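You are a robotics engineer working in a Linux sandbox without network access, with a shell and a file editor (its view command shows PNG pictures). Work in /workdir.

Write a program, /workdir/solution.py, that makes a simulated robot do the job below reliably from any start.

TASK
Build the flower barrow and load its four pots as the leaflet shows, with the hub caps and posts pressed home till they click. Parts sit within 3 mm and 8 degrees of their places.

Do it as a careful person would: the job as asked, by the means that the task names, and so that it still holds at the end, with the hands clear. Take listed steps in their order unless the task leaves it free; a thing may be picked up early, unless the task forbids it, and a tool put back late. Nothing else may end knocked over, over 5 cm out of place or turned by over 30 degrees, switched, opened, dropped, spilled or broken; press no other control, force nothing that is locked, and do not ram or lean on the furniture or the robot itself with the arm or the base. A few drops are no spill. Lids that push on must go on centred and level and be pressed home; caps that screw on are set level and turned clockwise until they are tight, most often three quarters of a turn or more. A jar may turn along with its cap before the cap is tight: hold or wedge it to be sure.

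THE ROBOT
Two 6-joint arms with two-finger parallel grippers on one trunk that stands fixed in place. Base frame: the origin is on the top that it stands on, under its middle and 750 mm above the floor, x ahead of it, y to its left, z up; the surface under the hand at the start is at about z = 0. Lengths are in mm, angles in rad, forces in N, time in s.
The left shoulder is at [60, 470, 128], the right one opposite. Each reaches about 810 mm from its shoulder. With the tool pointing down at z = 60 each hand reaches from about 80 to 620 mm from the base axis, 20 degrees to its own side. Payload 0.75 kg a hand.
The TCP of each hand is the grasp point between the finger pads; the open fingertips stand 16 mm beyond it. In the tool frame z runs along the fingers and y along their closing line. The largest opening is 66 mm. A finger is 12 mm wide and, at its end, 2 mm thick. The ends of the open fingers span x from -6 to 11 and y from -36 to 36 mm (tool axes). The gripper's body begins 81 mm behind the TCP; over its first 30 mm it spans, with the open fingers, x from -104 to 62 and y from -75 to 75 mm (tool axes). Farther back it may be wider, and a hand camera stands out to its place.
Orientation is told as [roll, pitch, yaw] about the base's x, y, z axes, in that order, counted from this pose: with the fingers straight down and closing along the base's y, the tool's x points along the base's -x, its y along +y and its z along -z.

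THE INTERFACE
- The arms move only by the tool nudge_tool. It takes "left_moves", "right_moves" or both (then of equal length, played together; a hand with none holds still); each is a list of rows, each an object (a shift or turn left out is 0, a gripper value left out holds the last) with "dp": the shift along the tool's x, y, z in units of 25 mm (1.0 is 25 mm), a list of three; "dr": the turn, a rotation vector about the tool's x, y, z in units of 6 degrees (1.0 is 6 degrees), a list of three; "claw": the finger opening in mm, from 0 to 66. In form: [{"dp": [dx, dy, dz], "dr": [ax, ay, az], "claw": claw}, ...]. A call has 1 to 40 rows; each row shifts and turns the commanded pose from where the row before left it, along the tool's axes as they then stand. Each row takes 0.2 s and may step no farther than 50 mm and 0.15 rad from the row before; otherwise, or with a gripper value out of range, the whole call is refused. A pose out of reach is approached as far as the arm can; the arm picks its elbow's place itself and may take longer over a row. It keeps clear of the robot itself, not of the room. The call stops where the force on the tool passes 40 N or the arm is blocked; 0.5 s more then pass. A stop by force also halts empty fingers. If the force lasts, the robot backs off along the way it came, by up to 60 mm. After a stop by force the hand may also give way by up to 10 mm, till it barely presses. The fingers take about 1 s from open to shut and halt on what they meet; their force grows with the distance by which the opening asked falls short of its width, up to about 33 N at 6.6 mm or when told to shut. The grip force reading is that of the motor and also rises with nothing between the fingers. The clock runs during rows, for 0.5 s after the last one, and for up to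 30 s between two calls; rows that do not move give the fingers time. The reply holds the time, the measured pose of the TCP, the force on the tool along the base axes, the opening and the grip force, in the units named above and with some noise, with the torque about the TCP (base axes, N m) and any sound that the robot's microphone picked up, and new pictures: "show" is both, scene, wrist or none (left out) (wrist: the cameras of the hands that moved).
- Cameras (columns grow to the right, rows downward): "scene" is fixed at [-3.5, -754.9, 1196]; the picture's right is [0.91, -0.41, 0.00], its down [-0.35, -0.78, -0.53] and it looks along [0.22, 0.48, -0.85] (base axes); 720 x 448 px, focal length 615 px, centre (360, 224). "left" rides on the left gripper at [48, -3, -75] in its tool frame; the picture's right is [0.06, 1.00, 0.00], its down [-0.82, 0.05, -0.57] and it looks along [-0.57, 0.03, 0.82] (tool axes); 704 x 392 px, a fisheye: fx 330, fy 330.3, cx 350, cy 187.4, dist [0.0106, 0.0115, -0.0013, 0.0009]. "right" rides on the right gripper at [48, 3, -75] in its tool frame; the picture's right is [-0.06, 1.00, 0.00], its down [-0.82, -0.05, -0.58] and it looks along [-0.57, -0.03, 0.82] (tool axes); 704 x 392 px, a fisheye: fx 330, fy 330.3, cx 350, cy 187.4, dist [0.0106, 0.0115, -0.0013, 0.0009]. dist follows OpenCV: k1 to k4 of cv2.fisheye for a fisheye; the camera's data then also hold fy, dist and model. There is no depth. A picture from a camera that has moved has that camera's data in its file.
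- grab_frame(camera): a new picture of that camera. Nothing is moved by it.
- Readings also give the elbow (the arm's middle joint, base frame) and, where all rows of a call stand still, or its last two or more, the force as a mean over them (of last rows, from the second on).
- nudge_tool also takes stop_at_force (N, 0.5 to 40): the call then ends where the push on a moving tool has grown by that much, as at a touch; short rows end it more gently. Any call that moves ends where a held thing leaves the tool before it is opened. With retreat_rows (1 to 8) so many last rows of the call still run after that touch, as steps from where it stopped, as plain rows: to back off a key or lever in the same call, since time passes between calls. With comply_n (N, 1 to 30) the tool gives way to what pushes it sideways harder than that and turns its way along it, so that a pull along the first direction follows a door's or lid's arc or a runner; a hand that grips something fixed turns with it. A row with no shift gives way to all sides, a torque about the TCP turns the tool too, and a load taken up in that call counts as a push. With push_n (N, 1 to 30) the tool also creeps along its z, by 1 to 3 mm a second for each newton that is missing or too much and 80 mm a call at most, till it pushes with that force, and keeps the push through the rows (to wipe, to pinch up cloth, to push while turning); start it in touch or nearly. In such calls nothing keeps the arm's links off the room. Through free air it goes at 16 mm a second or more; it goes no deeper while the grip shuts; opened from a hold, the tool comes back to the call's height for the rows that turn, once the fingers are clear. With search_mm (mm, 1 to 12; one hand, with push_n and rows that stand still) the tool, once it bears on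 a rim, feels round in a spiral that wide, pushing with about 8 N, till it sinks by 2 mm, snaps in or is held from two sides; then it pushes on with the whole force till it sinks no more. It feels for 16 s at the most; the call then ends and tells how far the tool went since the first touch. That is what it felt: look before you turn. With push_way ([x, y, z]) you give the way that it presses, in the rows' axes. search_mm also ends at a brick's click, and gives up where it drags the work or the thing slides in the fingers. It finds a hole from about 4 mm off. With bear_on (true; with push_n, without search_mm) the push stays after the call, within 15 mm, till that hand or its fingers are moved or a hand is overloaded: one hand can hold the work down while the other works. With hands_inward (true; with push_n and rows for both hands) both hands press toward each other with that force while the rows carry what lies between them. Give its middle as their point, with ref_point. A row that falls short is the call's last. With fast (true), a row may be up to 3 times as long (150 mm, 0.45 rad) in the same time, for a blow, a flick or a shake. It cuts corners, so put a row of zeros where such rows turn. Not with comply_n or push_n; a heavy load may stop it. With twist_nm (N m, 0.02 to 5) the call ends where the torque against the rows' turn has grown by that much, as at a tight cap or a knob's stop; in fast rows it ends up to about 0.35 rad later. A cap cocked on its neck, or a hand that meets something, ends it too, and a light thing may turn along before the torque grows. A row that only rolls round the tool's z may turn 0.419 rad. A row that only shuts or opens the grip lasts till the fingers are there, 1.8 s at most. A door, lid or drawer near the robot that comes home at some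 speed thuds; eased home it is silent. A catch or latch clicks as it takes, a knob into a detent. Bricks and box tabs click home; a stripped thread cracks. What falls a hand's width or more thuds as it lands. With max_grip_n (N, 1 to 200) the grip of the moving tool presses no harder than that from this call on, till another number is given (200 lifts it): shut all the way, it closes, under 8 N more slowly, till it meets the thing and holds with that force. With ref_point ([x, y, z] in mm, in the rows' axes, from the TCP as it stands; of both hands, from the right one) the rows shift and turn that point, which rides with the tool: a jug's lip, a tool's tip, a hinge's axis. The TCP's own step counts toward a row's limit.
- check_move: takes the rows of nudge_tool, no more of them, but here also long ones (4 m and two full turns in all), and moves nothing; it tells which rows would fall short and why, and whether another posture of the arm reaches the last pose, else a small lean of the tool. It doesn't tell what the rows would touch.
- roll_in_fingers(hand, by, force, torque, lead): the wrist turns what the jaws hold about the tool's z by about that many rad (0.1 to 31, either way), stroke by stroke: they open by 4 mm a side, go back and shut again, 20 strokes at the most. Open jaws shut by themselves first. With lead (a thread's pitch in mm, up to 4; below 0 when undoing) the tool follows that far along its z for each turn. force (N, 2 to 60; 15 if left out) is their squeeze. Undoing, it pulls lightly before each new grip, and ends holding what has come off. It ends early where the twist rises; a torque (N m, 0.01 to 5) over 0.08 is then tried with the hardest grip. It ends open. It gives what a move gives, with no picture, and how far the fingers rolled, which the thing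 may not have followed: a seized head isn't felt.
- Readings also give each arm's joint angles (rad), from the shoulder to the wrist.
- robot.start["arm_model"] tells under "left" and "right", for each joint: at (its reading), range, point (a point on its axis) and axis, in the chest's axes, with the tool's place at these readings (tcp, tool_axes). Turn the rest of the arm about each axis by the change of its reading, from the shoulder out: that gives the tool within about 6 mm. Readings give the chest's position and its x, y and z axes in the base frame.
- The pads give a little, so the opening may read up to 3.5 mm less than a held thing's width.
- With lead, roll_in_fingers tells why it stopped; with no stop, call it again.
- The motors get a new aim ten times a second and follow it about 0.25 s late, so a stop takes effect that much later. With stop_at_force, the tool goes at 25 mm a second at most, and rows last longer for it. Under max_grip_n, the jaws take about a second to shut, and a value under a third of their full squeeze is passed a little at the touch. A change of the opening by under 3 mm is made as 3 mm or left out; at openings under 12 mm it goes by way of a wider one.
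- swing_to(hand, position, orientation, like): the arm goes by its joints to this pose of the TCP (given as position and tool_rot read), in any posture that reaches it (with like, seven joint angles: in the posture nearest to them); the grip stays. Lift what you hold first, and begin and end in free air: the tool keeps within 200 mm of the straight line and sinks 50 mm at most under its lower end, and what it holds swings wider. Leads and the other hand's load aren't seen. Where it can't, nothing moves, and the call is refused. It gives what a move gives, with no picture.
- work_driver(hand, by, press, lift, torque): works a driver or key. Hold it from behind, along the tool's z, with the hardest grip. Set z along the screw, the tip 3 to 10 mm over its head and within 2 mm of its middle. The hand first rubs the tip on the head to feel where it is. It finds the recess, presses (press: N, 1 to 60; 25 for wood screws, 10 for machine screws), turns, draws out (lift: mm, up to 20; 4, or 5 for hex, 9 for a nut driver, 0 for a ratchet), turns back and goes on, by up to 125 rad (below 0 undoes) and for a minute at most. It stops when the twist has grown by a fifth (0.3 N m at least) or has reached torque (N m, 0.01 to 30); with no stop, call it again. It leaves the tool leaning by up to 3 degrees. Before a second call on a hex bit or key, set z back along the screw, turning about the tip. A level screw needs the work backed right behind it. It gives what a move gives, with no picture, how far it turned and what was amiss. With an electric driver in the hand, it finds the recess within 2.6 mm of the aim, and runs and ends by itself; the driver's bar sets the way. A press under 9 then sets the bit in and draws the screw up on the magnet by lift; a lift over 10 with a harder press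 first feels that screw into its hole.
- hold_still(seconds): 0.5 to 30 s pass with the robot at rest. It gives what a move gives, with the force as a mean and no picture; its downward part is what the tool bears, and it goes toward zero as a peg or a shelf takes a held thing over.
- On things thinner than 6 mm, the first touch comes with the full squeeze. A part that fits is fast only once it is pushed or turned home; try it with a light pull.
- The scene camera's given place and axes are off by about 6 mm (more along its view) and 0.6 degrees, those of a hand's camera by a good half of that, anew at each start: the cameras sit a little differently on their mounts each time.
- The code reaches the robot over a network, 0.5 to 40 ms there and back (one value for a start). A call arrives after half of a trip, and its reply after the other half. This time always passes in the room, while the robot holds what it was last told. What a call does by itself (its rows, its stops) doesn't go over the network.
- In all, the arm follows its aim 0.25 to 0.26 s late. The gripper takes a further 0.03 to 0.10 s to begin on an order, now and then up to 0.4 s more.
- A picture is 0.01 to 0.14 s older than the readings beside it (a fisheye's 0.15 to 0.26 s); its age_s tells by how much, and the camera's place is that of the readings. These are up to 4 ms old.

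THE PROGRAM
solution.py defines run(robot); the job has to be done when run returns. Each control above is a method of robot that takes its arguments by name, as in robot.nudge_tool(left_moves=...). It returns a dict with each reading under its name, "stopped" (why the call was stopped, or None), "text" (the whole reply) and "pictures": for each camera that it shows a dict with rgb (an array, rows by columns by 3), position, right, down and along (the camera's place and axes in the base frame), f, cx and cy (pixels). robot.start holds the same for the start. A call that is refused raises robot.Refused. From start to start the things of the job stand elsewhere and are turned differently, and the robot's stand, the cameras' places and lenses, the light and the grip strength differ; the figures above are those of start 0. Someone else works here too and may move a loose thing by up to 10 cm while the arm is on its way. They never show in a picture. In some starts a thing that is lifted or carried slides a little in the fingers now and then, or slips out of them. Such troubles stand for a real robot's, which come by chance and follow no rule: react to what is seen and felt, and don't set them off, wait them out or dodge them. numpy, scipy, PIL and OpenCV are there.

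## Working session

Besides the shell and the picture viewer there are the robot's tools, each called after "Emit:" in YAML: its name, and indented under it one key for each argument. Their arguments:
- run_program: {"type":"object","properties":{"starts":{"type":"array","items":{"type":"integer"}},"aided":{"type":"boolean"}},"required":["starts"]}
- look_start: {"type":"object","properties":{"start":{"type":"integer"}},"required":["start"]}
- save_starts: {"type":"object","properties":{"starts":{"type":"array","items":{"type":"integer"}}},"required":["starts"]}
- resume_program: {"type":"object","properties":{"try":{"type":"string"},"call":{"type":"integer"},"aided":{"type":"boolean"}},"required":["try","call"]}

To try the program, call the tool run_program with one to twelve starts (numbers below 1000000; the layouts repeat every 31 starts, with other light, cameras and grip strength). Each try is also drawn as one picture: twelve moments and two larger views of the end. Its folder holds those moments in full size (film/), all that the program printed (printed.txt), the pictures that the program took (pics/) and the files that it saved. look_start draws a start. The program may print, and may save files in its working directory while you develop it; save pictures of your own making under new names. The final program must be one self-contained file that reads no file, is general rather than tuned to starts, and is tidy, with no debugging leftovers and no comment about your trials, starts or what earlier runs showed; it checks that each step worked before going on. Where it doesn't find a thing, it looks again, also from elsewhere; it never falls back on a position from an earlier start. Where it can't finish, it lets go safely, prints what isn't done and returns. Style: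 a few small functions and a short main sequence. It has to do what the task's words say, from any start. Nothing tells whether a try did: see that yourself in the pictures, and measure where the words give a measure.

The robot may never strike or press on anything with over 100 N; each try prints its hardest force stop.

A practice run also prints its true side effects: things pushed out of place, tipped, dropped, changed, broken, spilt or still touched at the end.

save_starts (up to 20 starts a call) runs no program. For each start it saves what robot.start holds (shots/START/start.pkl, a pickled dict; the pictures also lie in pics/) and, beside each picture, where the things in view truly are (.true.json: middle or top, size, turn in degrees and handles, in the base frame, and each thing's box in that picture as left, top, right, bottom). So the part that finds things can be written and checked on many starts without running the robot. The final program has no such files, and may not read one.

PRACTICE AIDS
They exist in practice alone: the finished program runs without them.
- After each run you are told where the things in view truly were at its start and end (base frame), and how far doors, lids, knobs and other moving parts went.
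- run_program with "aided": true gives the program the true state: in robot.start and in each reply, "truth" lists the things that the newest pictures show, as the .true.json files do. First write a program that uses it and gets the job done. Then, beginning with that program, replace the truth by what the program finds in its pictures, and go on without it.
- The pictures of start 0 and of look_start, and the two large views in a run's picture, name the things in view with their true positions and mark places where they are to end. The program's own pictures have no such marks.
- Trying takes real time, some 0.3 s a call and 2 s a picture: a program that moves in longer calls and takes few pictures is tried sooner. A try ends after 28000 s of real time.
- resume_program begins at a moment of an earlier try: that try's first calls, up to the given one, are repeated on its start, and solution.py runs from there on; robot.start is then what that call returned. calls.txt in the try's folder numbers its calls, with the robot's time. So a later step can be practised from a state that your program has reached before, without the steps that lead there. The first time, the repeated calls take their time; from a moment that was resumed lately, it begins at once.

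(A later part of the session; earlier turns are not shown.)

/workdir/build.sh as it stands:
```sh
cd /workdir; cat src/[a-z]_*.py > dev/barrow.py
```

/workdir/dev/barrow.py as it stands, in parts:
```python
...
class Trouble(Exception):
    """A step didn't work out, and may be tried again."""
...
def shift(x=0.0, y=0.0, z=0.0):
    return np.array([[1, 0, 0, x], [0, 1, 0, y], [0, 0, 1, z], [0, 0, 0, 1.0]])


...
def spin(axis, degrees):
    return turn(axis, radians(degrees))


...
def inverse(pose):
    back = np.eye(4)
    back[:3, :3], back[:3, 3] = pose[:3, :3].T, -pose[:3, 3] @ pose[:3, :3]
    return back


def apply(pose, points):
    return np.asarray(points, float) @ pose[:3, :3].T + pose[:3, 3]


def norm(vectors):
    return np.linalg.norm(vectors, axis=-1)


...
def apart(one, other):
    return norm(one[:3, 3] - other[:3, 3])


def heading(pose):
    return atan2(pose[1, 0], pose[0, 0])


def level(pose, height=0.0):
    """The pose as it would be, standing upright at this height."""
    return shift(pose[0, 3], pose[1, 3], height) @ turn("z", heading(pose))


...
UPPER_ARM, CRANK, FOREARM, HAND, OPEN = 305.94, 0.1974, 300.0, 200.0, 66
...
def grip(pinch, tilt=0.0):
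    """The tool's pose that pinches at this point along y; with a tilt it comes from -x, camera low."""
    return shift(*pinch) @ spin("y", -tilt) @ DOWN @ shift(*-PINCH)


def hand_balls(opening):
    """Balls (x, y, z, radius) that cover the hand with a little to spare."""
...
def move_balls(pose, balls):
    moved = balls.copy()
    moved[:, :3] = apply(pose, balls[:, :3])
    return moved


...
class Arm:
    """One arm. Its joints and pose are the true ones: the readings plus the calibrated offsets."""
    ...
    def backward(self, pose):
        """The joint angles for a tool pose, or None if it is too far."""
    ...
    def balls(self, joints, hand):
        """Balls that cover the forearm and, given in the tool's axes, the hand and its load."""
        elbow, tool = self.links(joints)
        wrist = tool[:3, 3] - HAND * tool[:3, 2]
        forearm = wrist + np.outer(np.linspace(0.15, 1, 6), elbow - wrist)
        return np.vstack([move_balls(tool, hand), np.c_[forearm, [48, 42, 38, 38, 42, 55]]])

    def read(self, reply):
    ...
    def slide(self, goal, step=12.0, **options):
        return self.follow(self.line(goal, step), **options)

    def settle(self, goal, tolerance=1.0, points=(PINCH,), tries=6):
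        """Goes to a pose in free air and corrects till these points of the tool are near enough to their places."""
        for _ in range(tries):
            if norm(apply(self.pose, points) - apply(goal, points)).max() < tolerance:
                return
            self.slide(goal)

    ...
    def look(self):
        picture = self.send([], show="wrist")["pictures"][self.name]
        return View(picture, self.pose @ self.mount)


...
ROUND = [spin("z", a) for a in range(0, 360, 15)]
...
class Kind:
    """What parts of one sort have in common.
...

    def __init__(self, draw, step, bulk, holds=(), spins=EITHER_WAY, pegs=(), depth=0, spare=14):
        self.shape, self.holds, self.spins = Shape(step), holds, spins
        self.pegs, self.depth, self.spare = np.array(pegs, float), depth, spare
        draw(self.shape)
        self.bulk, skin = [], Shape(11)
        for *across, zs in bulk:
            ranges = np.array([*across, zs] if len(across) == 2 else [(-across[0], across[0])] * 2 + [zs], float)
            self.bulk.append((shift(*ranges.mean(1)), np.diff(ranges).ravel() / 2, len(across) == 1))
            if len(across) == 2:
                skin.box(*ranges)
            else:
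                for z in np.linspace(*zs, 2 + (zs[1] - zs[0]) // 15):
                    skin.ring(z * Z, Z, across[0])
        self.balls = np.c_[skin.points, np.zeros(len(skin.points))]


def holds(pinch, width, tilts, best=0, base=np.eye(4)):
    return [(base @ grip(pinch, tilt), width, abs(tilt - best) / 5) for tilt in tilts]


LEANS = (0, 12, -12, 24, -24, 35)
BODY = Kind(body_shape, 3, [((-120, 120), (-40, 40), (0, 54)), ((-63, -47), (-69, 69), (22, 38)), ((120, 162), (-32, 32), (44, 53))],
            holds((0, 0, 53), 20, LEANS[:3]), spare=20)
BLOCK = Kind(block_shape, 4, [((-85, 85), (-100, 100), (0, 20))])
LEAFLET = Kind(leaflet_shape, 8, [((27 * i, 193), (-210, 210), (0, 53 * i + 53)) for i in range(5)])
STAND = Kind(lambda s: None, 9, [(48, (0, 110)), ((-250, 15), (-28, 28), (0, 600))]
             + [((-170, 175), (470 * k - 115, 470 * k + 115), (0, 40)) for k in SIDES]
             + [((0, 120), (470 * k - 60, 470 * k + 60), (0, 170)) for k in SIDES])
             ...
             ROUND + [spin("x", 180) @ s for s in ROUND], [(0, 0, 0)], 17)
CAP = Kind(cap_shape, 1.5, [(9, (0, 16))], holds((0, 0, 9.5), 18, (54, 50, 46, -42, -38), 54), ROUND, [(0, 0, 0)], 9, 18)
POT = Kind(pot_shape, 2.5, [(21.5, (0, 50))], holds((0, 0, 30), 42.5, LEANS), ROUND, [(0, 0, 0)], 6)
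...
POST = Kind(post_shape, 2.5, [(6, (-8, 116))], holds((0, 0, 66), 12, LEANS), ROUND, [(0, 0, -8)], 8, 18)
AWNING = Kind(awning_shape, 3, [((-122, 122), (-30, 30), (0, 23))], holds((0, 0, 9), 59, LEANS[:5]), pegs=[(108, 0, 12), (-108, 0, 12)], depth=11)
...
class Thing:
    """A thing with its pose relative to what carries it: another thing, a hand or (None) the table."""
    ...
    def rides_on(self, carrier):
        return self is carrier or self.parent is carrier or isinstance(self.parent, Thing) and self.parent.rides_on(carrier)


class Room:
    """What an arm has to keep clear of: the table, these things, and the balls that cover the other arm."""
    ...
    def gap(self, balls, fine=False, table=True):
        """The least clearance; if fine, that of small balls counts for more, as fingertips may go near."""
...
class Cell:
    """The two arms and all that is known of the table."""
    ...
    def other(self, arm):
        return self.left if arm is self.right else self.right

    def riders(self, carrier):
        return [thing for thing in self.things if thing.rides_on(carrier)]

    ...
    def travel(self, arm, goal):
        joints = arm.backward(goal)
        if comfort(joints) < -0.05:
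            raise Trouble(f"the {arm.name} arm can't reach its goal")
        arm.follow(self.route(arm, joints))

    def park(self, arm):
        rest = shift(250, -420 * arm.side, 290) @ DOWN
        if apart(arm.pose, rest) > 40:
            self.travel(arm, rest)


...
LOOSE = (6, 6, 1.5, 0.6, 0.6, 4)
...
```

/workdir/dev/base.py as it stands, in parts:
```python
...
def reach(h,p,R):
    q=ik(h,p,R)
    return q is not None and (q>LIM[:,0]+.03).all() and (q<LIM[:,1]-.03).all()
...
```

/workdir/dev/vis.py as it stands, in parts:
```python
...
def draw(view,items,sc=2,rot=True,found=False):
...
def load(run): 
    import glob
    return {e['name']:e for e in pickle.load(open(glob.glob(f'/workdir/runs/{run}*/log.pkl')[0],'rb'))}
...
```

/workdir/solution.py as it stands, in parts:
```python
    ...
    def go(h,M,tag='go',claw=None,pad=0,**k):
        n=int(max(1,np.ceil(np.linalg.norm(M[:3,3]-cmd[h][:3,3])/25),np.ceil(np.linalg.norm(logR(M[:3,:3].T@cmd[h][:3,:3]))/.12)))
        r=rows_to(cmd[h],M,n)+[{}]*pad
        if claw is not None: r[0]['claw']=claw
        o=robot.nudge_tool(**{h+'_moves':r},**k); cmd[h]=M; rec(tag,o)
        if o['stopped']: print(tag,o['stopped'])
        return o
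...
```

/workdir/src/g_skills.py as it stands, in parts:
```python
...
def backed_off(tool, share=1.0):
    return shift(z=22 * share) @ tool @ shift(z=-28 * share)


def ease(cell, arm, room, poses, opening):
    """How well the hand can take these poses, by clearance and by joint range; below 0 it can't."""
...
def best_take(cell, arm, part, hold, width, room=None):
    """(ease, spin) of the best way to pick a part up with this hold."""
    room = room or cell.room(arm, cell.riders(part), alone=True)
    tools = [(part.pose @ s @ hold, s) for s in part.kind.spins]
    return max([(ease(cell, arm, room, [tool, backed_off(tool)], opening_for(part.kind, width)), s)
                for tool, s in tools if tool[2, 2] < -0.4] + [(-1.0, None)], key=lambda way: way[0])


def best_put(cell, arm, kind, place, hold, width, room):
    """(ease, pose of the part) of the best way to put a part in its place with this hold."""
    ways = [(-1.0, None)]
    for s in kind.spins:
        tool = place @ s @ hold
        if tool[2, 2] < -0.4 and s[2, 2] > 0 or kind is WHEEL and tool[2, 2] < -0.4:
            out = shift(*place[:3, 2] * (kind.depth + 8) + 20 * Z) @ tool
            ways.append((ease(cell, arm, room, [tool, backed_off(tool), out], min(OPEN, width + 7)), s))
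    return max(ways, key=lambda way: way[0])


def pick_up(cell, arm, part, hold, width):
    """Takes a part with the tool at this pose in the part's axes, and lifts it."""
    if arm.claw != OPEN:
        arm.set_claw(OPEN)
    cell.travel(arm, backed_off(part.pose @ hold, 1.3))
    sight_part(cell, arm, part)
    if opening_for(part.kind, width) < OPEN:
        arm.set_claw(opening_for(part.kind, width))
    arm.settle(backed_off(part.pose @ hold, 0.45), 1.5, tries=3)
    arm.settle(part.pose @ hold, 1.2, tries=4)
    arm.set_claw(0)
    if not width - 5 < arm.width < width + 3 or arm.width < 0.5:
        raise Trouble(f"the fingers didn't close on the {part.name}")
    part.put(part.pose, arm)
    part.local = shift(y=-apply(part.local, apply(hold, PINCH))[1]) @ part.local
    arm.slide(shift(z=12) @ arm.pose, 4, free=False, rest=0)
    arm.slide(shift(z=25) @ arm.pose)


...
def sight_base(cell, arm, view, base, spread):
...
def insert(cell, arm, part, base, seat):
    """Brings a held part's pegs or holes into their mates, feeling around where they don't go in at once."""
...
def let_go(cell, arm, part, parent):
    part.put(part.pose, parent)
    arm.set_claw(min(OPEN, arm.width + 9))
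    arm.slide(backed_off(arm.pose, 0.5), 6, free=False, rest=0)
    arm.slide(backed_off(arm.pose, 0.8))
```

```bash
cd /workdir/src && cat > h_plans.py <<'E'
# ---------------------------------------------------------------- making room

class Job:
    """A part, its seat on the base, and where the other hand may hold the barrow down meanwhile."""

    def __init__(self, name, seat, base="body", steady_at=()):
        self.name, self.seat, self.base, self.steady_at = name, seat, base, steady_at


def on_axle(side, out):
    return shift(-55, side * out, 30) @ spin("x", -90 * side)


AWNING_SEAT = shift(z=147)
OVER_AXLE = ((-50, 0), (-50, 22), (-50, -22))
HANDLE_END = ((108, 0), (104, 26), (104, -26))
JOBS = [Job("wheel 1", on_axle(1, 56.3)), Job("wheel 2", on_axle(-1, 56.3)),
        Job("cap 1", on_axle(1, 60.8), steady_at=OVER_AXLE), Job("cap 2", on_axle(-1, 60.8), steady_at=OVER_AXLE),
        Job("white pot", shift(-75, 0, 48)), Job("blue pot", shift(-25, 0, 48)),
        Job("yellow pot", shift(25, 0, 48)), Job("purple pot", shift(75, 0, 48)),
        Job("rail 1", shift(0, -32, 54)), Job("rail 2", shift(0, 32, 54)),
        Job("post 1", shift(-108, 0, 54), steady_at=HANDLE_END), Job("post 2", shift(108, 0, 54)),
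        Job("awning", AWNING_SEAT), Job("sign", shift(z=23), base="awning")]
BARROW = Kind(lambda s: None, 9, [((-122, 122), (-40, 40), (0, 170)), ((-84, -26), (-78, 78), (0, 59)), ((120, 162), (-32, 32), (0, 53))])


def hand_at(arm, tools, opening):
    """The balls that an arm fills at these tool poses."""
    return np.vstack([arm.balls(arm.backward(tool), hand_balls(opening)) for tool in tools])


def best_steadying(cell, arm, spots, body_pose, things, busy):
    """(ease, tool pose) of the best way to press on the deck at one of these spots, clear of the busy hand."""
    room = Room(things, busy)
    tools = [body_pose @ shift(x, y, 58.5 + abs(tilt) / 20) @ s @ grip((0, 0, 0), tilt)
             for (x, y), s, tilt in product(spots, ROUND[::2], (0, 15, -15, 30, -30))]
    return max(((ease(cell, arm, room, [tool, backed_off(tool)], 0), tool) for tool in tools), key=lambda way: way[0])


def rate_spot(cell, spot, jobs, takers, things):
    """How well the jobs can be done with the body at this spot, and the balls that the hands then fill."""
    room, scores, filled = Room(things), [], []
    for job in jobs:
        kind = cell[job.name].kind
        place = spot @ (AWNING_SEAT @ job.seat if job.base == "awning" else job.seat)
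        best = (-1.0,)
        for arm, hold, width in takers[job.name]:
            score, s = best_put(cell, arm, kind, place, hold, width, room, enough=27)
            best = max(best, (score, arm, s, hold, width), key=lambda way: way[0])
            if score > 25:
                break
        if best[0] < 4:
            return -99, None
        score, arm, s, hold, width = best
        filled.append(hand_at(arm, put_poses(kind, place @ s, hold), width))
        if job.steady_at:
            score = min(score, best_steadying(cell, cell.other(arm), job.steady_at[:1], spot, things, filled[-1])[0])
        scores.append(score)
    return (min(scores) + np.mean(scores) / 2 if min(scores) >= 4 else -99), np.vstack(filled)


def takers_of(cell, part):
    """The arms and holds with which a part can be picked up, loose things apart; the right arm's if there are none."""
    fixed = Room([t for t in cell.things if t.kind in (STAND, LEAFLET)])
    ways = [(arm, hold, width) for hold, width, _ in part.kind.holds for arm in cell.arms]
    return [way for way in ways if best_take(cell, way[0], part, *way[1:], fixed)[0] > 3] or ways[1::2]


def in_the_way(things, spot):
    barrow = Room([Thing("barrow", BARROW, spot)])
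    return [t for t in things if barrow.gap(move_balls(t.pose, t.kind.balls), table=False) < (45 if t.kind is AWNING else 20)]


def make_room(cell, jobs):
    """Stands the body where these jobs can be done, after clearing that spot."""
    body = cell["body"]
    things = [t for t in cell.things if not t.rides_on(body)]
    takers = {job.name: takers_of(cell, cell[job.name]) for job in jobs}
    spots = [shift(x, y) @ spin("z", a) for x, y, a in product(range(170, 320, 20), range(-110, 71, 20), range(0, 360, 15))]
    spots.sort(key=lambda spot: norm((spot[:2, 3] - [230, 0]) * [1, 1.3]) + 90 * abs(spot[1, 0]))
    rated = []
    for spot in [level(body.pose)] + spots:
        blocking = in_the_way([t for t in things if t.parent is None and apart(t.pose, spot) < 450], spot)
        if all(t.kind in (CAP, POT, AWNING) for t in blocking):
            score, filled = rate_spot(cell, spot, jobs, takers, [t for t in things if t not in blocking])
            if score > 0:
                rated.append((score - 4 * len(blocking) + 6 * (apart(spot, body.pose) < 0.01), spot, blocking, filled))
        if len(rated) >= 30:
            break
    if not rated:
        raise Trouble("there is no room to work on the barrow")
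    _, spot, blocking, filled = max(rated, key=lambda entry: entry[0])
    for thing in sorted(blocking, key=lambda t: t.kind is AWNING):
        set_aside(cell, thing, spot, filled)
    if apart(spot, body.pose) > 3 or abs(heading(inverse(spot) @ body.pose)) > 0.02:
        carry(cell, body, [spot])


def set_aside(cell, thing, barrow_at, filled):
    """Moves a loose thing to a free spot that the right hand can reach."""
    room = Room([t for t in cell.things if t is not thing and t.kind is not BODY] + [Thing("barrow", BARROW, barrow_at), cell["body"]], filled)
    turns = range(0, 180, 30) if thing.kind is AWNING else [0]
    spots = [shift(x, y) @ spin("z", a) for x, y, a in product(range(120, 500, 25), range(-440, 20, 25), turns)]
    spots = [(min(60, room.gap(move_balls(spot, thing.kind.balls), table=False)) - apart(spot, shift(280, -260)) / 12, spot) for spot in spots]
    spots.sort(key=lambda entry: -entry[0])
    carry(cell, thing, [spot for _, spot in spots if room.gap(move_balls(spot, thing.kind.balls), table=False) > 25])


def carry(cell, thing, spots):
    """Picks a thing up and stands it on the first of these spots that can be reached."""
    takes = [(*best_take(cell, arm, thing, hold, width), arm, hold, width, drawback)
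             for arm in cell.arms for hold, width, drawback in thing.kind.holds + thing.kind.spare_holds]
    for spot in spots:
        ways = []
        for take, s, arm, hold, width, drawback in takes:
            if take >= 0:
                put, t = best_put(cell, arm, thing.kind, spot, hold, width, cell.room(arm, cell.riders(thing), alone=True))
                ways += [(min(take, put) - drawback, arm, s @ hold, width, t @ inverse(s))] * int(put >= 0) if t is not None else []
        ways = [way for way in ways if thing.kind is not BODY or way[4][0, 0] > 0]
        if ways:
            _, arm, hold, width, spun = max(ways, key=lambda way: way[0])
            cell.park(cell.other(arm))
            pick_up(cell, arm, thing, hold, width)
            return set_down(cell, arm, thing, spot @ spun)
    raise Trouble(f"the {thing.name} can't be moved")


def set_down(cell, arm, thing, spot):
    def tool(height):
        return shift(z=height) @ spot @ inverse(thing.local)

    cell.travel(arm, tool(22))
    arm.settle(tool(6), 2, tries=2)
    arm.slide(tool(-1.5), 3, free=False)
    let_go(cell, arm, thing, None)
    thing.local = level(thing.pose)


E
python - <<'E'
p='/workdir/src/g_skills.py'; s=open(p).read()
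a=s.index('def best_put'); b=s.index('def pick_up')
s=s[:a]+'''def put_poses(kind, place, hold):
    """The tool's poses with the part in its place, before it, and after letting go."""
    tool = place @ hold
    return [tool, shift(*place[:3, 2] * (kind.depth + 8) + 40 * Z) @ tool, backed_off(tool)]


def best_put(cell, arm, kind, place, hold, width, room, enough=99):
    """(ease, spin) of the best way to put a part in its place with this hold."""
    best = (-1.0, None)
    for s in kind.spins:
        if (place @ s @ hold)[2, 2] < -0.4 and best[0] < enough:
            score = ease(cell, arm, room, put_poses(kind, place @ s, hold), min(OPEN, width + 7))
            best = max(best, (score, s), key=lambda way: way[0])
    return best


'''+s[b:]
open(p,'w').write(s)
p='/workdir/src/e_things.py'; s=open(p).read()
s=s.replace("depth=0, spare=14):","depth=0, spare=14, spare_holds=()):").replace("        draw(self.shape)\n","        self.spare_holds = list(spare_holds)\n        draw(self.shape)\n")
s=s.replace("ROUND, [(0, 0, 0)], 9, 18)","ROUND, [(0, 0, 0)], 9, 18,\n           holds((0, 0, 8.5), 18, LEANS))")
s=s.replace("holds((0, 0, 53), 20, LEANS[:3]), spare=20)","[(s @ hold, *rest) for s in (spin('z', 90), spin('z', -90)) for hold, *rest in holds((0, 0, 53.5), 20, LEANS[:5])], [np.eye(4)], spare=20)")
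open(p,'w').write(s)
p='/workdir/src/h_plans.py'; s=open(p).read()
s=s.replace('''                ways += [(min(take, put) - drawback, arm, s @ hold, width, t @ inverse(s))] * int(put >= 0) if t is not None else []
        ways = [way for way in ways if thing.kind is not BODY or way[4][0, 0] > 0]
''','''                if put >= 0:
                    ways.append((min(take, put) - drawback, arm, s @ hold, width, t @ inverse(s)))
''')
open(p,'w').write(s)
E
cat > i_main.py <<'E'
# ---------------------------------------------------------------- building

def plan_job(cell, job):
    """The arm, its hold, the width there, the part's seat, and the other hand's pose on the deck."""
    part, base = cell[job.name], cell[job.base]
    ways = []
    for arm, (hold, width, drawback) in product(cell.arms, part.kind.holds):
        take, s = best_take(cell, arm, part, hold, width)
        if take >= 0:
            put, t = best_put(cell, arm, part.kind, base.pose @ job.seat, hold, width, cell.room(arm, [part], alone=True))
            if put >= 0:
                ways.append((min(take, put) + put / 4 - drawback, arm, s, hold, width, t))
    for _, arm, s, hold, width, t in sorted(ways, key=lambda way: -way[0]):
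        steadying = None
        if job.steady_at:
            busy = hand_at(arm, put_poses(part.kind, base.pose @ job.seat @ t, hold), width + 7)
            score, steadying = best_steadying(cell, cell.other(arm), job.steady_at, base.pose, [x for x in cell.things if x not in (base, part)], busy)
            if score < 0:
                continue
            steadying = inverse(base.pose) @ steadying
        return arm, s @ hold, width, job.seat @ t @ inverse(s), steadying
    return None


def steady(cell, arm, hold, force):
    """Presses on the deck with shut fingertips."""
    body = cell["body"]
    cell.travel(arm, backed_off(body.pose @ hold, 1.5))
    sight_base(cell, arm, arm.look(), body, LOOSE)
    arm.set_claw(0)
    arm.settle(shift(z=8) @ body.pose @ hold, 2, tries=3)
    arm.slide(body.pose @ hold, 3, free=False, rest=0)
    arm.slide(body.pose @ hold, free=False, force=-force * Z)


def do_job(cell, job):
    part, base = cell[job.name], cell[job.base]
    plan = plan_job(cell, job)
    if plan is None and part.kind in (CAP, POT, AWNING):
        set_aside(cell, part, cell["body"].pose, np.zeros((0, 4)))
        plan = plan_job(cell, job)
    if plan is None:
        raise Trouble(f"there is no way to fit the {job.name}")
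    arm, hold, width, seat, steadying = plan
    helper = cell.other(arm)
    cell.park(helper)
    pick_up(cell, arm, part, hold, width)
    cell.travel(arm, shift(z=40) @ base.pose @ seat @ shift(z=part.kind.depth + 8) @ inverse(part.local))
    if steadying is not None:
        steady(cell, helper, steadying, 15)
    insert(cell, arm, part, base, seat)
    if part.kind in (CAP, POST):
        press_home(cell, arm, part, base, seat)
    let_go(cell, arm, part, base)
    part.local = seat
    if steadying is not None:
        helper.slide(backed_off(helper.pose), free=False)
        helper.set_claw(OPEN)


def press_home(cell, arm, part, base, seat):
    place = base.pose @ seat
    arm.sounds = ""
    for force in (6, 12, 18, 24, 30):
        arm.slide(place @ inverse(part.local), free=False, force=-force * place[:3, 2])
        if "click" in arm.sounds:
            break
    arm.slide(arm.pose, free=False)


def build(cell):
    for i, job in enumerate(JOBS):
        if i in (0, 3):
            make_room(cell, JOBS[:3] if i == 0 else JOBS[3:])
        do_job(cell, job)
    for arm in cell.arms:
        cell.park(arm)
E
sed -i '/cell.travel(arm, tool(kind.depth + 8, up=50))/d' g_skills.py
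cat > /workdir/dev/world.py <<'E'
import json,pickle,numpy as np
import barrow as B
LEAF={7:(551,22,-90),12:(560,95,-92),17:(571,-14,-90),27:(492,41,-87),14:(555,-52,-91)}
def truth_of(s):
    out={}
    for s2 in (s%31,s%31+31):
      for c in ['scene','left','right']:
        try: ts=json.load(open(f'/workdir/shots/{s2}/pics/000_{c}.true.json'))['things']
        except FileNotFoundError: continue
        for t in ts: out[(t['name'],tuple(t['centre']))]=t
    return list(out.values())
def layout_of(robot):
    b=[t for t in robot.start['truth'] if t['name']=='barrow body'][0]
    for s in range(31):
        if any(t['name']==b['name'] and np.allclose(t['centre'],b['centre'],atol=1.5) and abs(t['yaw']-b['yaw'])<2 for t in truth_of(s)): return s
def P(t,dx=0): return B.shift(*t['centre'][:2])@B.spin('z',t['yaw'])@B.shift(dx)
def populate(cell,s):
    ts=truth_of(s); f=lambda n:[t for t in ts if t['name']==n]; add=lambda *a:cell.things.append(B.Thing(*a))
    add('body',B.BODY,P(f('barrow body')[0],-21))
    if f('drilled block'): M=P(f('drilled block')[0])
    else: M=P(f('shop sign')[0])@B.shift(-52,-25)
    add('block',B.BLOCK,M); blk=cell['block']
    for n,k,L in (('wheel 1',B.WHEEL,B.shift(46,78,37)@B.spin('x',90)),('wheel 2',B.WHEEL,B.shift(-40,78,37)@B.spin('x',90)),('rail 1',B.RAIL,B.shift(0,-75,20)),('rail 2',B.RAIL,B.shift(0,-30,20)),
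        ('post 1',B.POST,B.shift(0,25,20)),('post 2',B.POST,B.shift(-55,25,20)),('sign',B.SIGN,B.shift(52,25,20))): add(n,k,L,blk)
    add('awning',B.AWNING,P(f('striped awning')[0]))
    for i,t in enumerate(f('hub cap')): add(f'cap {i+1}',B.CAP,P(t))
    for c in ('white','blue','yellow','purple'): add(c+' pot',B.POT,P(f(c+' flower pot')[0]))
    if s in LEAF: x,y,a=LEAF[s]
    else:
        xs=[B.apply(t.pose,t.kind.balls[:,:3]) for t in cell.things[1:]]; xs=np.vstack(xs); x,y,a=max(492,xs[abs(xs[:,1])<215][:,0].max()+110),0,-90
    add('leaflet',B.LEAFLET,B.shift(x,y)@B.spin('z',a+90)@B.shift(-96))
E
cat > /workdir/dev/dry.py <<'E'
import os; os.environ['OMP_NUM_THREADS']='1'; os.environ['OPENBLAS_NUM_THREADS']='1'
import sys,time,pickle,numpy as np,traceback
import barrow as B, world
class R: pass
def follow(s,path,**k):
    s.raw=path[-1].copy(); s.calls+=1; s.rows+=len(path)
def set_claw(s,w,**k): s.claw=w; s.width=w or s.expect
B.Arm.follow=follow; B.Arm.set_claw=set_claw; B.Arm.look=lambda s:None; B.Arm.calls=0; B.Arm.rows=0; B.Arm.expect=0
for n in ('sight_part','sight_load','sight_base'): setattr(B,n,lambda *a,**k:None)
_p=B.pick_up
def pick(cell,arm,part,hold,width):
    arm.expect=width; out.append(arm.name[0].upper()+':'+part.name.replace(' ','')); _p(cell,arm,part,hold,width); arm.expect=0
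B.pick_up=pick
_s=B.set_down
def sd(cell,arm,t,spot): out.append('->(%d,%d,%d)'%(*spot[:2,3],np.degrees(B.heading(spot)))); _s(cell,arm,t,spot)
B.set_down=sd
for s in ([int(a) for a in sys.argv[1:]] or range(31)):
    r=R(); r.start=pickle.load(open(f'/workdir/shots/{s}/start.pkl','rb')); cell=B.Cell(r); world.populate(cell,s); out=[]; t=time.time()
    try:
        for a in cell.arms: cell.park(a)
        B.build(cell); res='OK'
    except B.Trouble as e: res='FAIL '+str(e)+' @'+'>'.join(f.name for f in traceback.extract_tb(e.__traceback__)[2:])
    print(s,'%.0fs'%(time.time()-t),res,' '.join(o for i,o in enumerate(out) if o[0]=='-' or (i+1<len(out) and out[i+1][0]=='-') or o[0]=='L' and o[2:5] not in('whe','rai','pos','sig') or i==len(out)-1),flush=True)
E
sh /workdir/build.sh; cd /workdir/dev; timeout 500 python dry.py 0 1 2
```

```text
0 11s FAIL there is no way to fit the rail 1 @do_job R:body ->(230,10,-150) R:body ->(230,10,0) R:purplepot
1 10s FAIL there is no way to fit the rail 1 @do_job R:body ->(230,10,14) L:cap1 L:body ->(230,10,0) R:purplepot
2 9s FAIL the cap 2 can't be moved @do_job>set_aside>carry R:yellowpot ->(295,-315,0) R:body ->(250,-10,150) L:body ->(230,10,0)
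```

```bash
cd /workdir; ls; ls src dev; wc -l src/*.py; cat build.sh; cat src/a_geometry.py src/b_shapes.py
```

```text
build.sh
crop.py
dev
lg.py
mm.py
mont.py
pics
runs
shots
solution.py
src
start0
tab.py
v
dev:
__pycache__
barrow.py
base.py
body.pkl
dry.py
fing.pkl
kin.pkl
plot.py
shapes.py
t1.py
t10.py
t11.py
t12.py
t13.py
t14.py
t2.py
t3.py
t4.py
t5.py
t6.py
t7.py
t8.py
t9.py
vis.py
world.py

src:
a_geometry.py
b_shapes.py
c_vision.py
d_arm.py
e_things.py
f_seeing.py
g_skills.py
h_plans.py
i_main.py
   89 src/a_geometry.py
  188 src/b_shapes.py
  119 src/c_vision.py
  191 src/d_arm.py
  199 src/e_things.py
   65 src/f_seeing.py
  133 src/g_skills.py
  138 src/h_plans.py
   77 src/i_main.py
 1199 total
cd /workdir; cat src/[a-z]_*.py > dev/barrow.py
"""Builds the flower barrow and loads its pots.

Every part has a model of its edges. A hand's camera fits these models to find
the parts, to see how one lies in the fingers and to check that it is seated.
Lengths are in mm; poses are 4 x 4 matrices.
"""
from itertools import product
from math import acos, atan2, cos, hypot, pi, radians, sin

import cv2
import numpy as np
from scipy.optimize import least_squares
from scipy.spatial import ConvexHull
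from scipy.spatial.distance import cdist


class Trouble(Exception):
    """A step didn't work out, and may be tried again."""


# ---------------------------------------------------------------- poses

def shift(x=0.0, y=0.0, z=0.0):
    return np.array([[1, 0, 0, x], [0, 1, 0, y], [0, 0, 1, z], [0, 0, 0, 1.0]])


def turn(axis, angle):
    pose, i, j = np.eye(4), *{"x": (1, 2), "y": (2, 0), "z": (0, 1)}[axis]
    pose[i, i] = pose[j, j] = cos(angle)
    pose[j, i], pose[i, j] = sin(angle), -sin(angle)
    return pose


def spin(axis, degrees):
    return turn(axis, radians(degrees))


def twist(six):
    """The pose of a shift and a rotation vector."""
    pose = shift(*six[:3])
    pose[:3, :3] = cv2.Rodrigues(np.array(six[3:], float))[0]
    return pose


def untwist(pose):
    rot = pose[:3, :3]
    axis = np.array([rot[2, 1] - rot[1, 2], rot[0, 2] - rot[2, 0], rot[1, 0] - rot[0, 1]]) / 2
    angle = atan2(norm(axis), (rot.trace() - 1) / 2)
    vector = axis * angle / (norm(axis) + 1e-12) if angle < 3 else cv2.Rodrigues(rot)[0].ravel()
    return np.concatenate([pose[:3, 3], vector])


def inverse(pose):
    back = np.eye(4)
    back[:3, :3], back[:3, 3] = pose[:3, :3].T, -pose[:3, 3] @ pose[:3, :3]
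    return back


def apply(pose, points):
    return np.asarray(points, float) @ pose[:3, :3].T + pose[:3, 3]


def norm(vectors):
    return np.linalg.norm(vectors, axis=-1)


def unit(vectors):
    return vectors / (norm(vectors)[..., None] + 1e-12)


def apart(one, other):
    return norm(one[:3, 3] - other[:3, 3])


def heading(pose):
    return atan2(pose[1, 0], pose[0, 0])


def level(pose, height=0.0):
    """The pose as it would be, standing upright at this height."""
    return shift(pose[0, 3], pose[1, 3], height) @ turn("z", heading(pose))


def circle(centre, axis, radius, count):
    u = unit(np.cross(axis, [1, 0, 0] if abs(axis[0]) < 0.9 else [0, 1, 0]))
    angles = np.arange(count)[:, None] * 2 * pi / count
    return centre + radius * (u * np.cos(angles) + np.cross(axis, u) * np.sin(angles))


# ---------------------------------------------------------------- shapes

PLAIN, GREEN, PINK, BLUE, DARK = range(1, 6)
X, Y, Z = np.eye(3)
SIDES = (1, -1)


class Shape:
    """Convex solids and the edges to be seen on them."""

    def __init__(self, step=3.0):
        self.step, self.tubes, self.colours = step, [], np.zeros(0, int)
        self.points, self.tangents = np.zeros((0, 3)), np.zeros((0, 3))
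        self.planes, self.balls = np.zeros((0, 26, 4)), np.zeros((0, 4))

    def edge(self, points, tangents):
        self.points = np.vstack([self.points, points])
        self.tangents = np.vstack([self.tangents, np.broadcast_to(tangents, points.shape)])

    def dots(self, a, b, step=None):
        a, b = np.array(a, float), np.array(b, float)
        count = max(1, int(norm(b - a) / (step or self.step) + 0.37))
        return a + np.outer((np.arange(count) + 0.5) / count, b - a), np.tile(unit(b - a), (count, 1))

    def line(self, a, b, step=None):
        self.edge(*self.dots(a, b, step))

    def ring(self, centre, axis, radius):
        points = circle(centre, axis, radius, max(14, int(2 * pi * radius / self.step)))
        self.edge(points, unit(np.cross(axis, points - centre)))

    def solid(self, corners, colour=PLAIN):
        planes = np.unique(ConvexHull(corners).equations.round(3), axis=0)
        centre = np.mean(corners, axis=0)
        self.planes = np.concatenate([self.planes, np.resize(planes, (1, 26, 4))])
        self.balls = np.vstack([self.balls, [*centre, norm(corners - centre).max()]])
        self.colours = np.append(self.colours, colour)

    def prism(self, face, depth, colour=PLAIN, edges=True):
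        face = np.array(face, float)
        self.solid(np.vstack([face, face + depth]), colour)
        for i in range(len(face) * edges):
            self.line(face[i - 1], face[i])
            self.line(face[i - 1] + depth, face[i] + depth)
            self.line(face[i], face[i] + depth)

    def box(self, xs, ys, zs, colour=PLAIN, edges=True):
        face = [(xs[i], ys[j], zs[0]) for i, j in ((0, 0), (1, 0), (1, 1), (0, 1))]
        self.prism(face, (zs[1] - zs[0]) * Z, colour, edges)

    def tube(self, a, b, radii, colour=PLAIN, rims=(1, 1), sides=True):
        a, b, radii = np.array(a, float), np.array(b, float), np.resize(radii, 2)
        self.solid(np.vstack([circle(end, unit(b - a), r, 24) for end, r in zip((a, b), radii)]), colour)
        for end, radius, rim in zip((a, b), radii, rims):
            if rim:
                self.ring(end, unit(b - a), radius)
        self.tubes += [(a, b, *radii)] * sides

    def include(self, other, pose):
        """Adds the solids of another shape, without its edges."""
        self.planes = np.concatenate([self.planes, other.planes @ inverse(pose)])
        self.balls = np.vstack([self.balls, np.c_[apply(pose, other.balls[:, :3]), other.balls[:, 3]]])
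        self.colours = np.append(self.colours, other.colours)

    def outline(self, eye):
        """All edge points with their tangents, with the flanks of the tubes as seen from the eye."""
        edges = [(self.points, self.tangents)]
        for a, b, ra, rb in self.tubes:
            axis = unit(b - a)
            out = eye - a - (eye - a) @ axis * axis
            c = np.clip((ra + (rb - ra) * (eye - a) @ axis / norm(b - a)) / (norm(out) + 1e-9), -1, 1)
            for side in SIDES:
                flank = c * unit(out) + side * np.sqrt(1 - c * c) * np.cross(axis, unit(out))
                edges.append(self.dots(a + ra * flank, b + rb * flank))
        return np.vstack([e[0] for e in edges]), np.vstack([e[1] for e in edges])

    def cast(self, eye, rays, grow=0.0):
        """How far each ray goes till it meets a solid, and that solid's colour."""
        centres = self.balls[:, :3] - eye
        near = (centres ** 2).sum(1) - (rays @ centres.T) ** 2 < (self.balls[:, 3] + 2 * abs(grow)) ** 2
        ray, solid = np.nonzero(near)
        slope = np.einsum("npk,nk->np", self.planes[solid, :, :3], rays[ray]) + 1e-12
        cuts = (grow - self.planes @ np.append(eye, 1))[solid] / slope
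        enter, leave = np.where(slope < 0, cuts, 0).max(1), np.where(slope > 0, cuts, np.inf).min(1)
        hits = np.flatnonzero(enter < leave)
        hits = hits[np.argsort(-enter[hits])]
        depth, colour = np.full(len(rays), np.inf), np.zeros(len(rays), int)
        depth[ray[hits]], colour[ray[hits]] = enter[hits], self.colours[solid[hits]]
        return depth, colour


def body_shape(s):
    s.box((-120, 120), (-40, 40), (43, 54), GREEN)
    s.box((-64, -46), (-40, 40), (0, 43), GREEN)
    for k in SIDES:
        for x, y, radius in ((108, 0, 3.7), (65, 32, 2.8), (65, -32, 2.8), (25, 0, 15), (75, 0, 15)):
            s.ring((k * x, y, 53.8), Z, radius)
        s.tube((-55, 40 * k, 30), (-55, 52 * k, 30), 8, rims=(0, 1))
        s.tube((-55, 52 * k, 30), (-55, 68 * k, 30), 3, rims=(0, 1))
        s.tube((95, 30 * k, 0), (95, 30 * k, 43), 6, GREEN, rims=(1, 0))
        s.tube((120, 28 * k, 48.5), (162, 28 * k, 48.5), 3.7, rims=(0, 1))


def block_shape(s):
    s.box((-85, 85), (-100, 100), (0, 20))


def wheel_shape(s):
    s.tube(-4 * Z, 4 * Z, 29, PINK)
    for k, radius in product(SIDES, (25.9, 23.6, 3.7)):
        s.ring(4 * k * Z, Z, radius)


def cap_shape(s):
    s.tube(0 * Z, 11.8 * Z, 9, BLUE)
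    s.tube(11.8 * Z, 16 * Z, (9, 5), BLUE, rims=(0, 1))


def pot_shape(s):
    s.tube(0 * Z, 26 * Z, (12.2, 18.6), rims=(1, 0))
    s.tube(26 * Z, 35.2 * Z, (21, 21.5))
    s.ring(35.2 * Z, Z, 19.6)
    s.tube(35.2 * Z, 50 * Z, (15, 12), rims=(0, 0), sides=False)


def rail_shape(s):
    s.box((-85, 85), (-3, 3), (0, 5))
    s.box((-85, 85), (-3, 3), (15.3, 18.4))
    for x in (np.arange(14) - 6.5) * 12.46:
        corners = ((-4.1, 5), (4.1, 5), (4.1, 20.3), (0, 24.5), (-4.1, 20.3))
        s.prism([(x + dx, -2.5, z) for dx, z in corners], 5 * Y)
    for k in SIDES:
        s.tube((65 * k, 0, -8), (65 * k, 0, 0), 2.2, rims=(1, 0))


def post_shape(s):
    s.tube(0 * Z, 105 * Z, 6)
    s.tube(105 * Z, 116 * Z, 2.4, rims=(0, 0))
    s.tube(-8 * Z, 0 * Z, 3, rims=(0, 0))


def awning_shape(s):
    s.box((-122, 122), (-12, 12), (12, 23))
    for k in SIDES:
        s.prism([(-122, y * k, z) for y, z in ((12, 21.9), (29.5, 12.2), (29.5, 9.2), (12, 18.9))], 244 * X)
        s.box((-122, 122), sorted((27.5 * k, 29.5 * k)), (0, 11.2), edges=False)
        s.line((-122, 29.5 * k, 0), (122, 29.5 * k, 0))
        s.ring((108 * k, 0, 23), Z, 2.6)
        s.line((-10.3, 2.3 * k, 23), (10.3, 2.3 * k, 23), 1.5)
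        s.line((10.3 * k, -2.3, 23), (10.3 * k, 2.3, 23), 1.5)
        for i, j in product(range(-3, 4), SIDES):
            x = 32.55 * i + 8.15 * j
            s.line((x, 12 * k, 21.9), (x, 29.5 * k, 12.2))


def sign_shape(s):
    s.box((-35, 35), (-2, 2), (0, 24), GREEN)
    s.box((-10, 10), (-2, 2), (-9, 0), GREEN)


def leaflet_shape(s):
    s.prism([(0, -210, 0), (135, -210, 265), (193, -210, 0)], 420 * Y, edges=False)
    corners = [(0, -210, 0), (135, -210, 265), (135, 210, 265), (0, 210, 0)]
    for i in range(4):
        s.line(corners[i - 1], corners[i])


def finger_section(depth, opening, side):
    """The corners of a finger's cross-section at this tool z."""
    back = (15.5 - depth) / 50.5
    xs = max(-1.4 - 18.4 * back, -24), min(8.4 + 10 * back, 24)
    ys = -0.1 + 5.1 * back, min(2 + 22 * back, 33)
    return [(x, side * (opening / 2 + y), depth) for x in xs for y in ys]


def fingers_shape(opening):
    s = Shape(2)
    for side in SIDES:
        tip, middle = finger_section(15.5, opening, side), finger_section(-35, opening, side)
        root = [(x, side * (opening / 2 + y), -70) for x in (-32, 34) for y in (7, 45)]
        s.solid(np.array(tip + middle), DARK)
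        s.solid(np.array(middle + root), DARK)
        s.line(tip[0], tip[2], 0.7)
        s.line(tip[0], middle[0])
        s.line(tip[3], middle[3])
    return s
```

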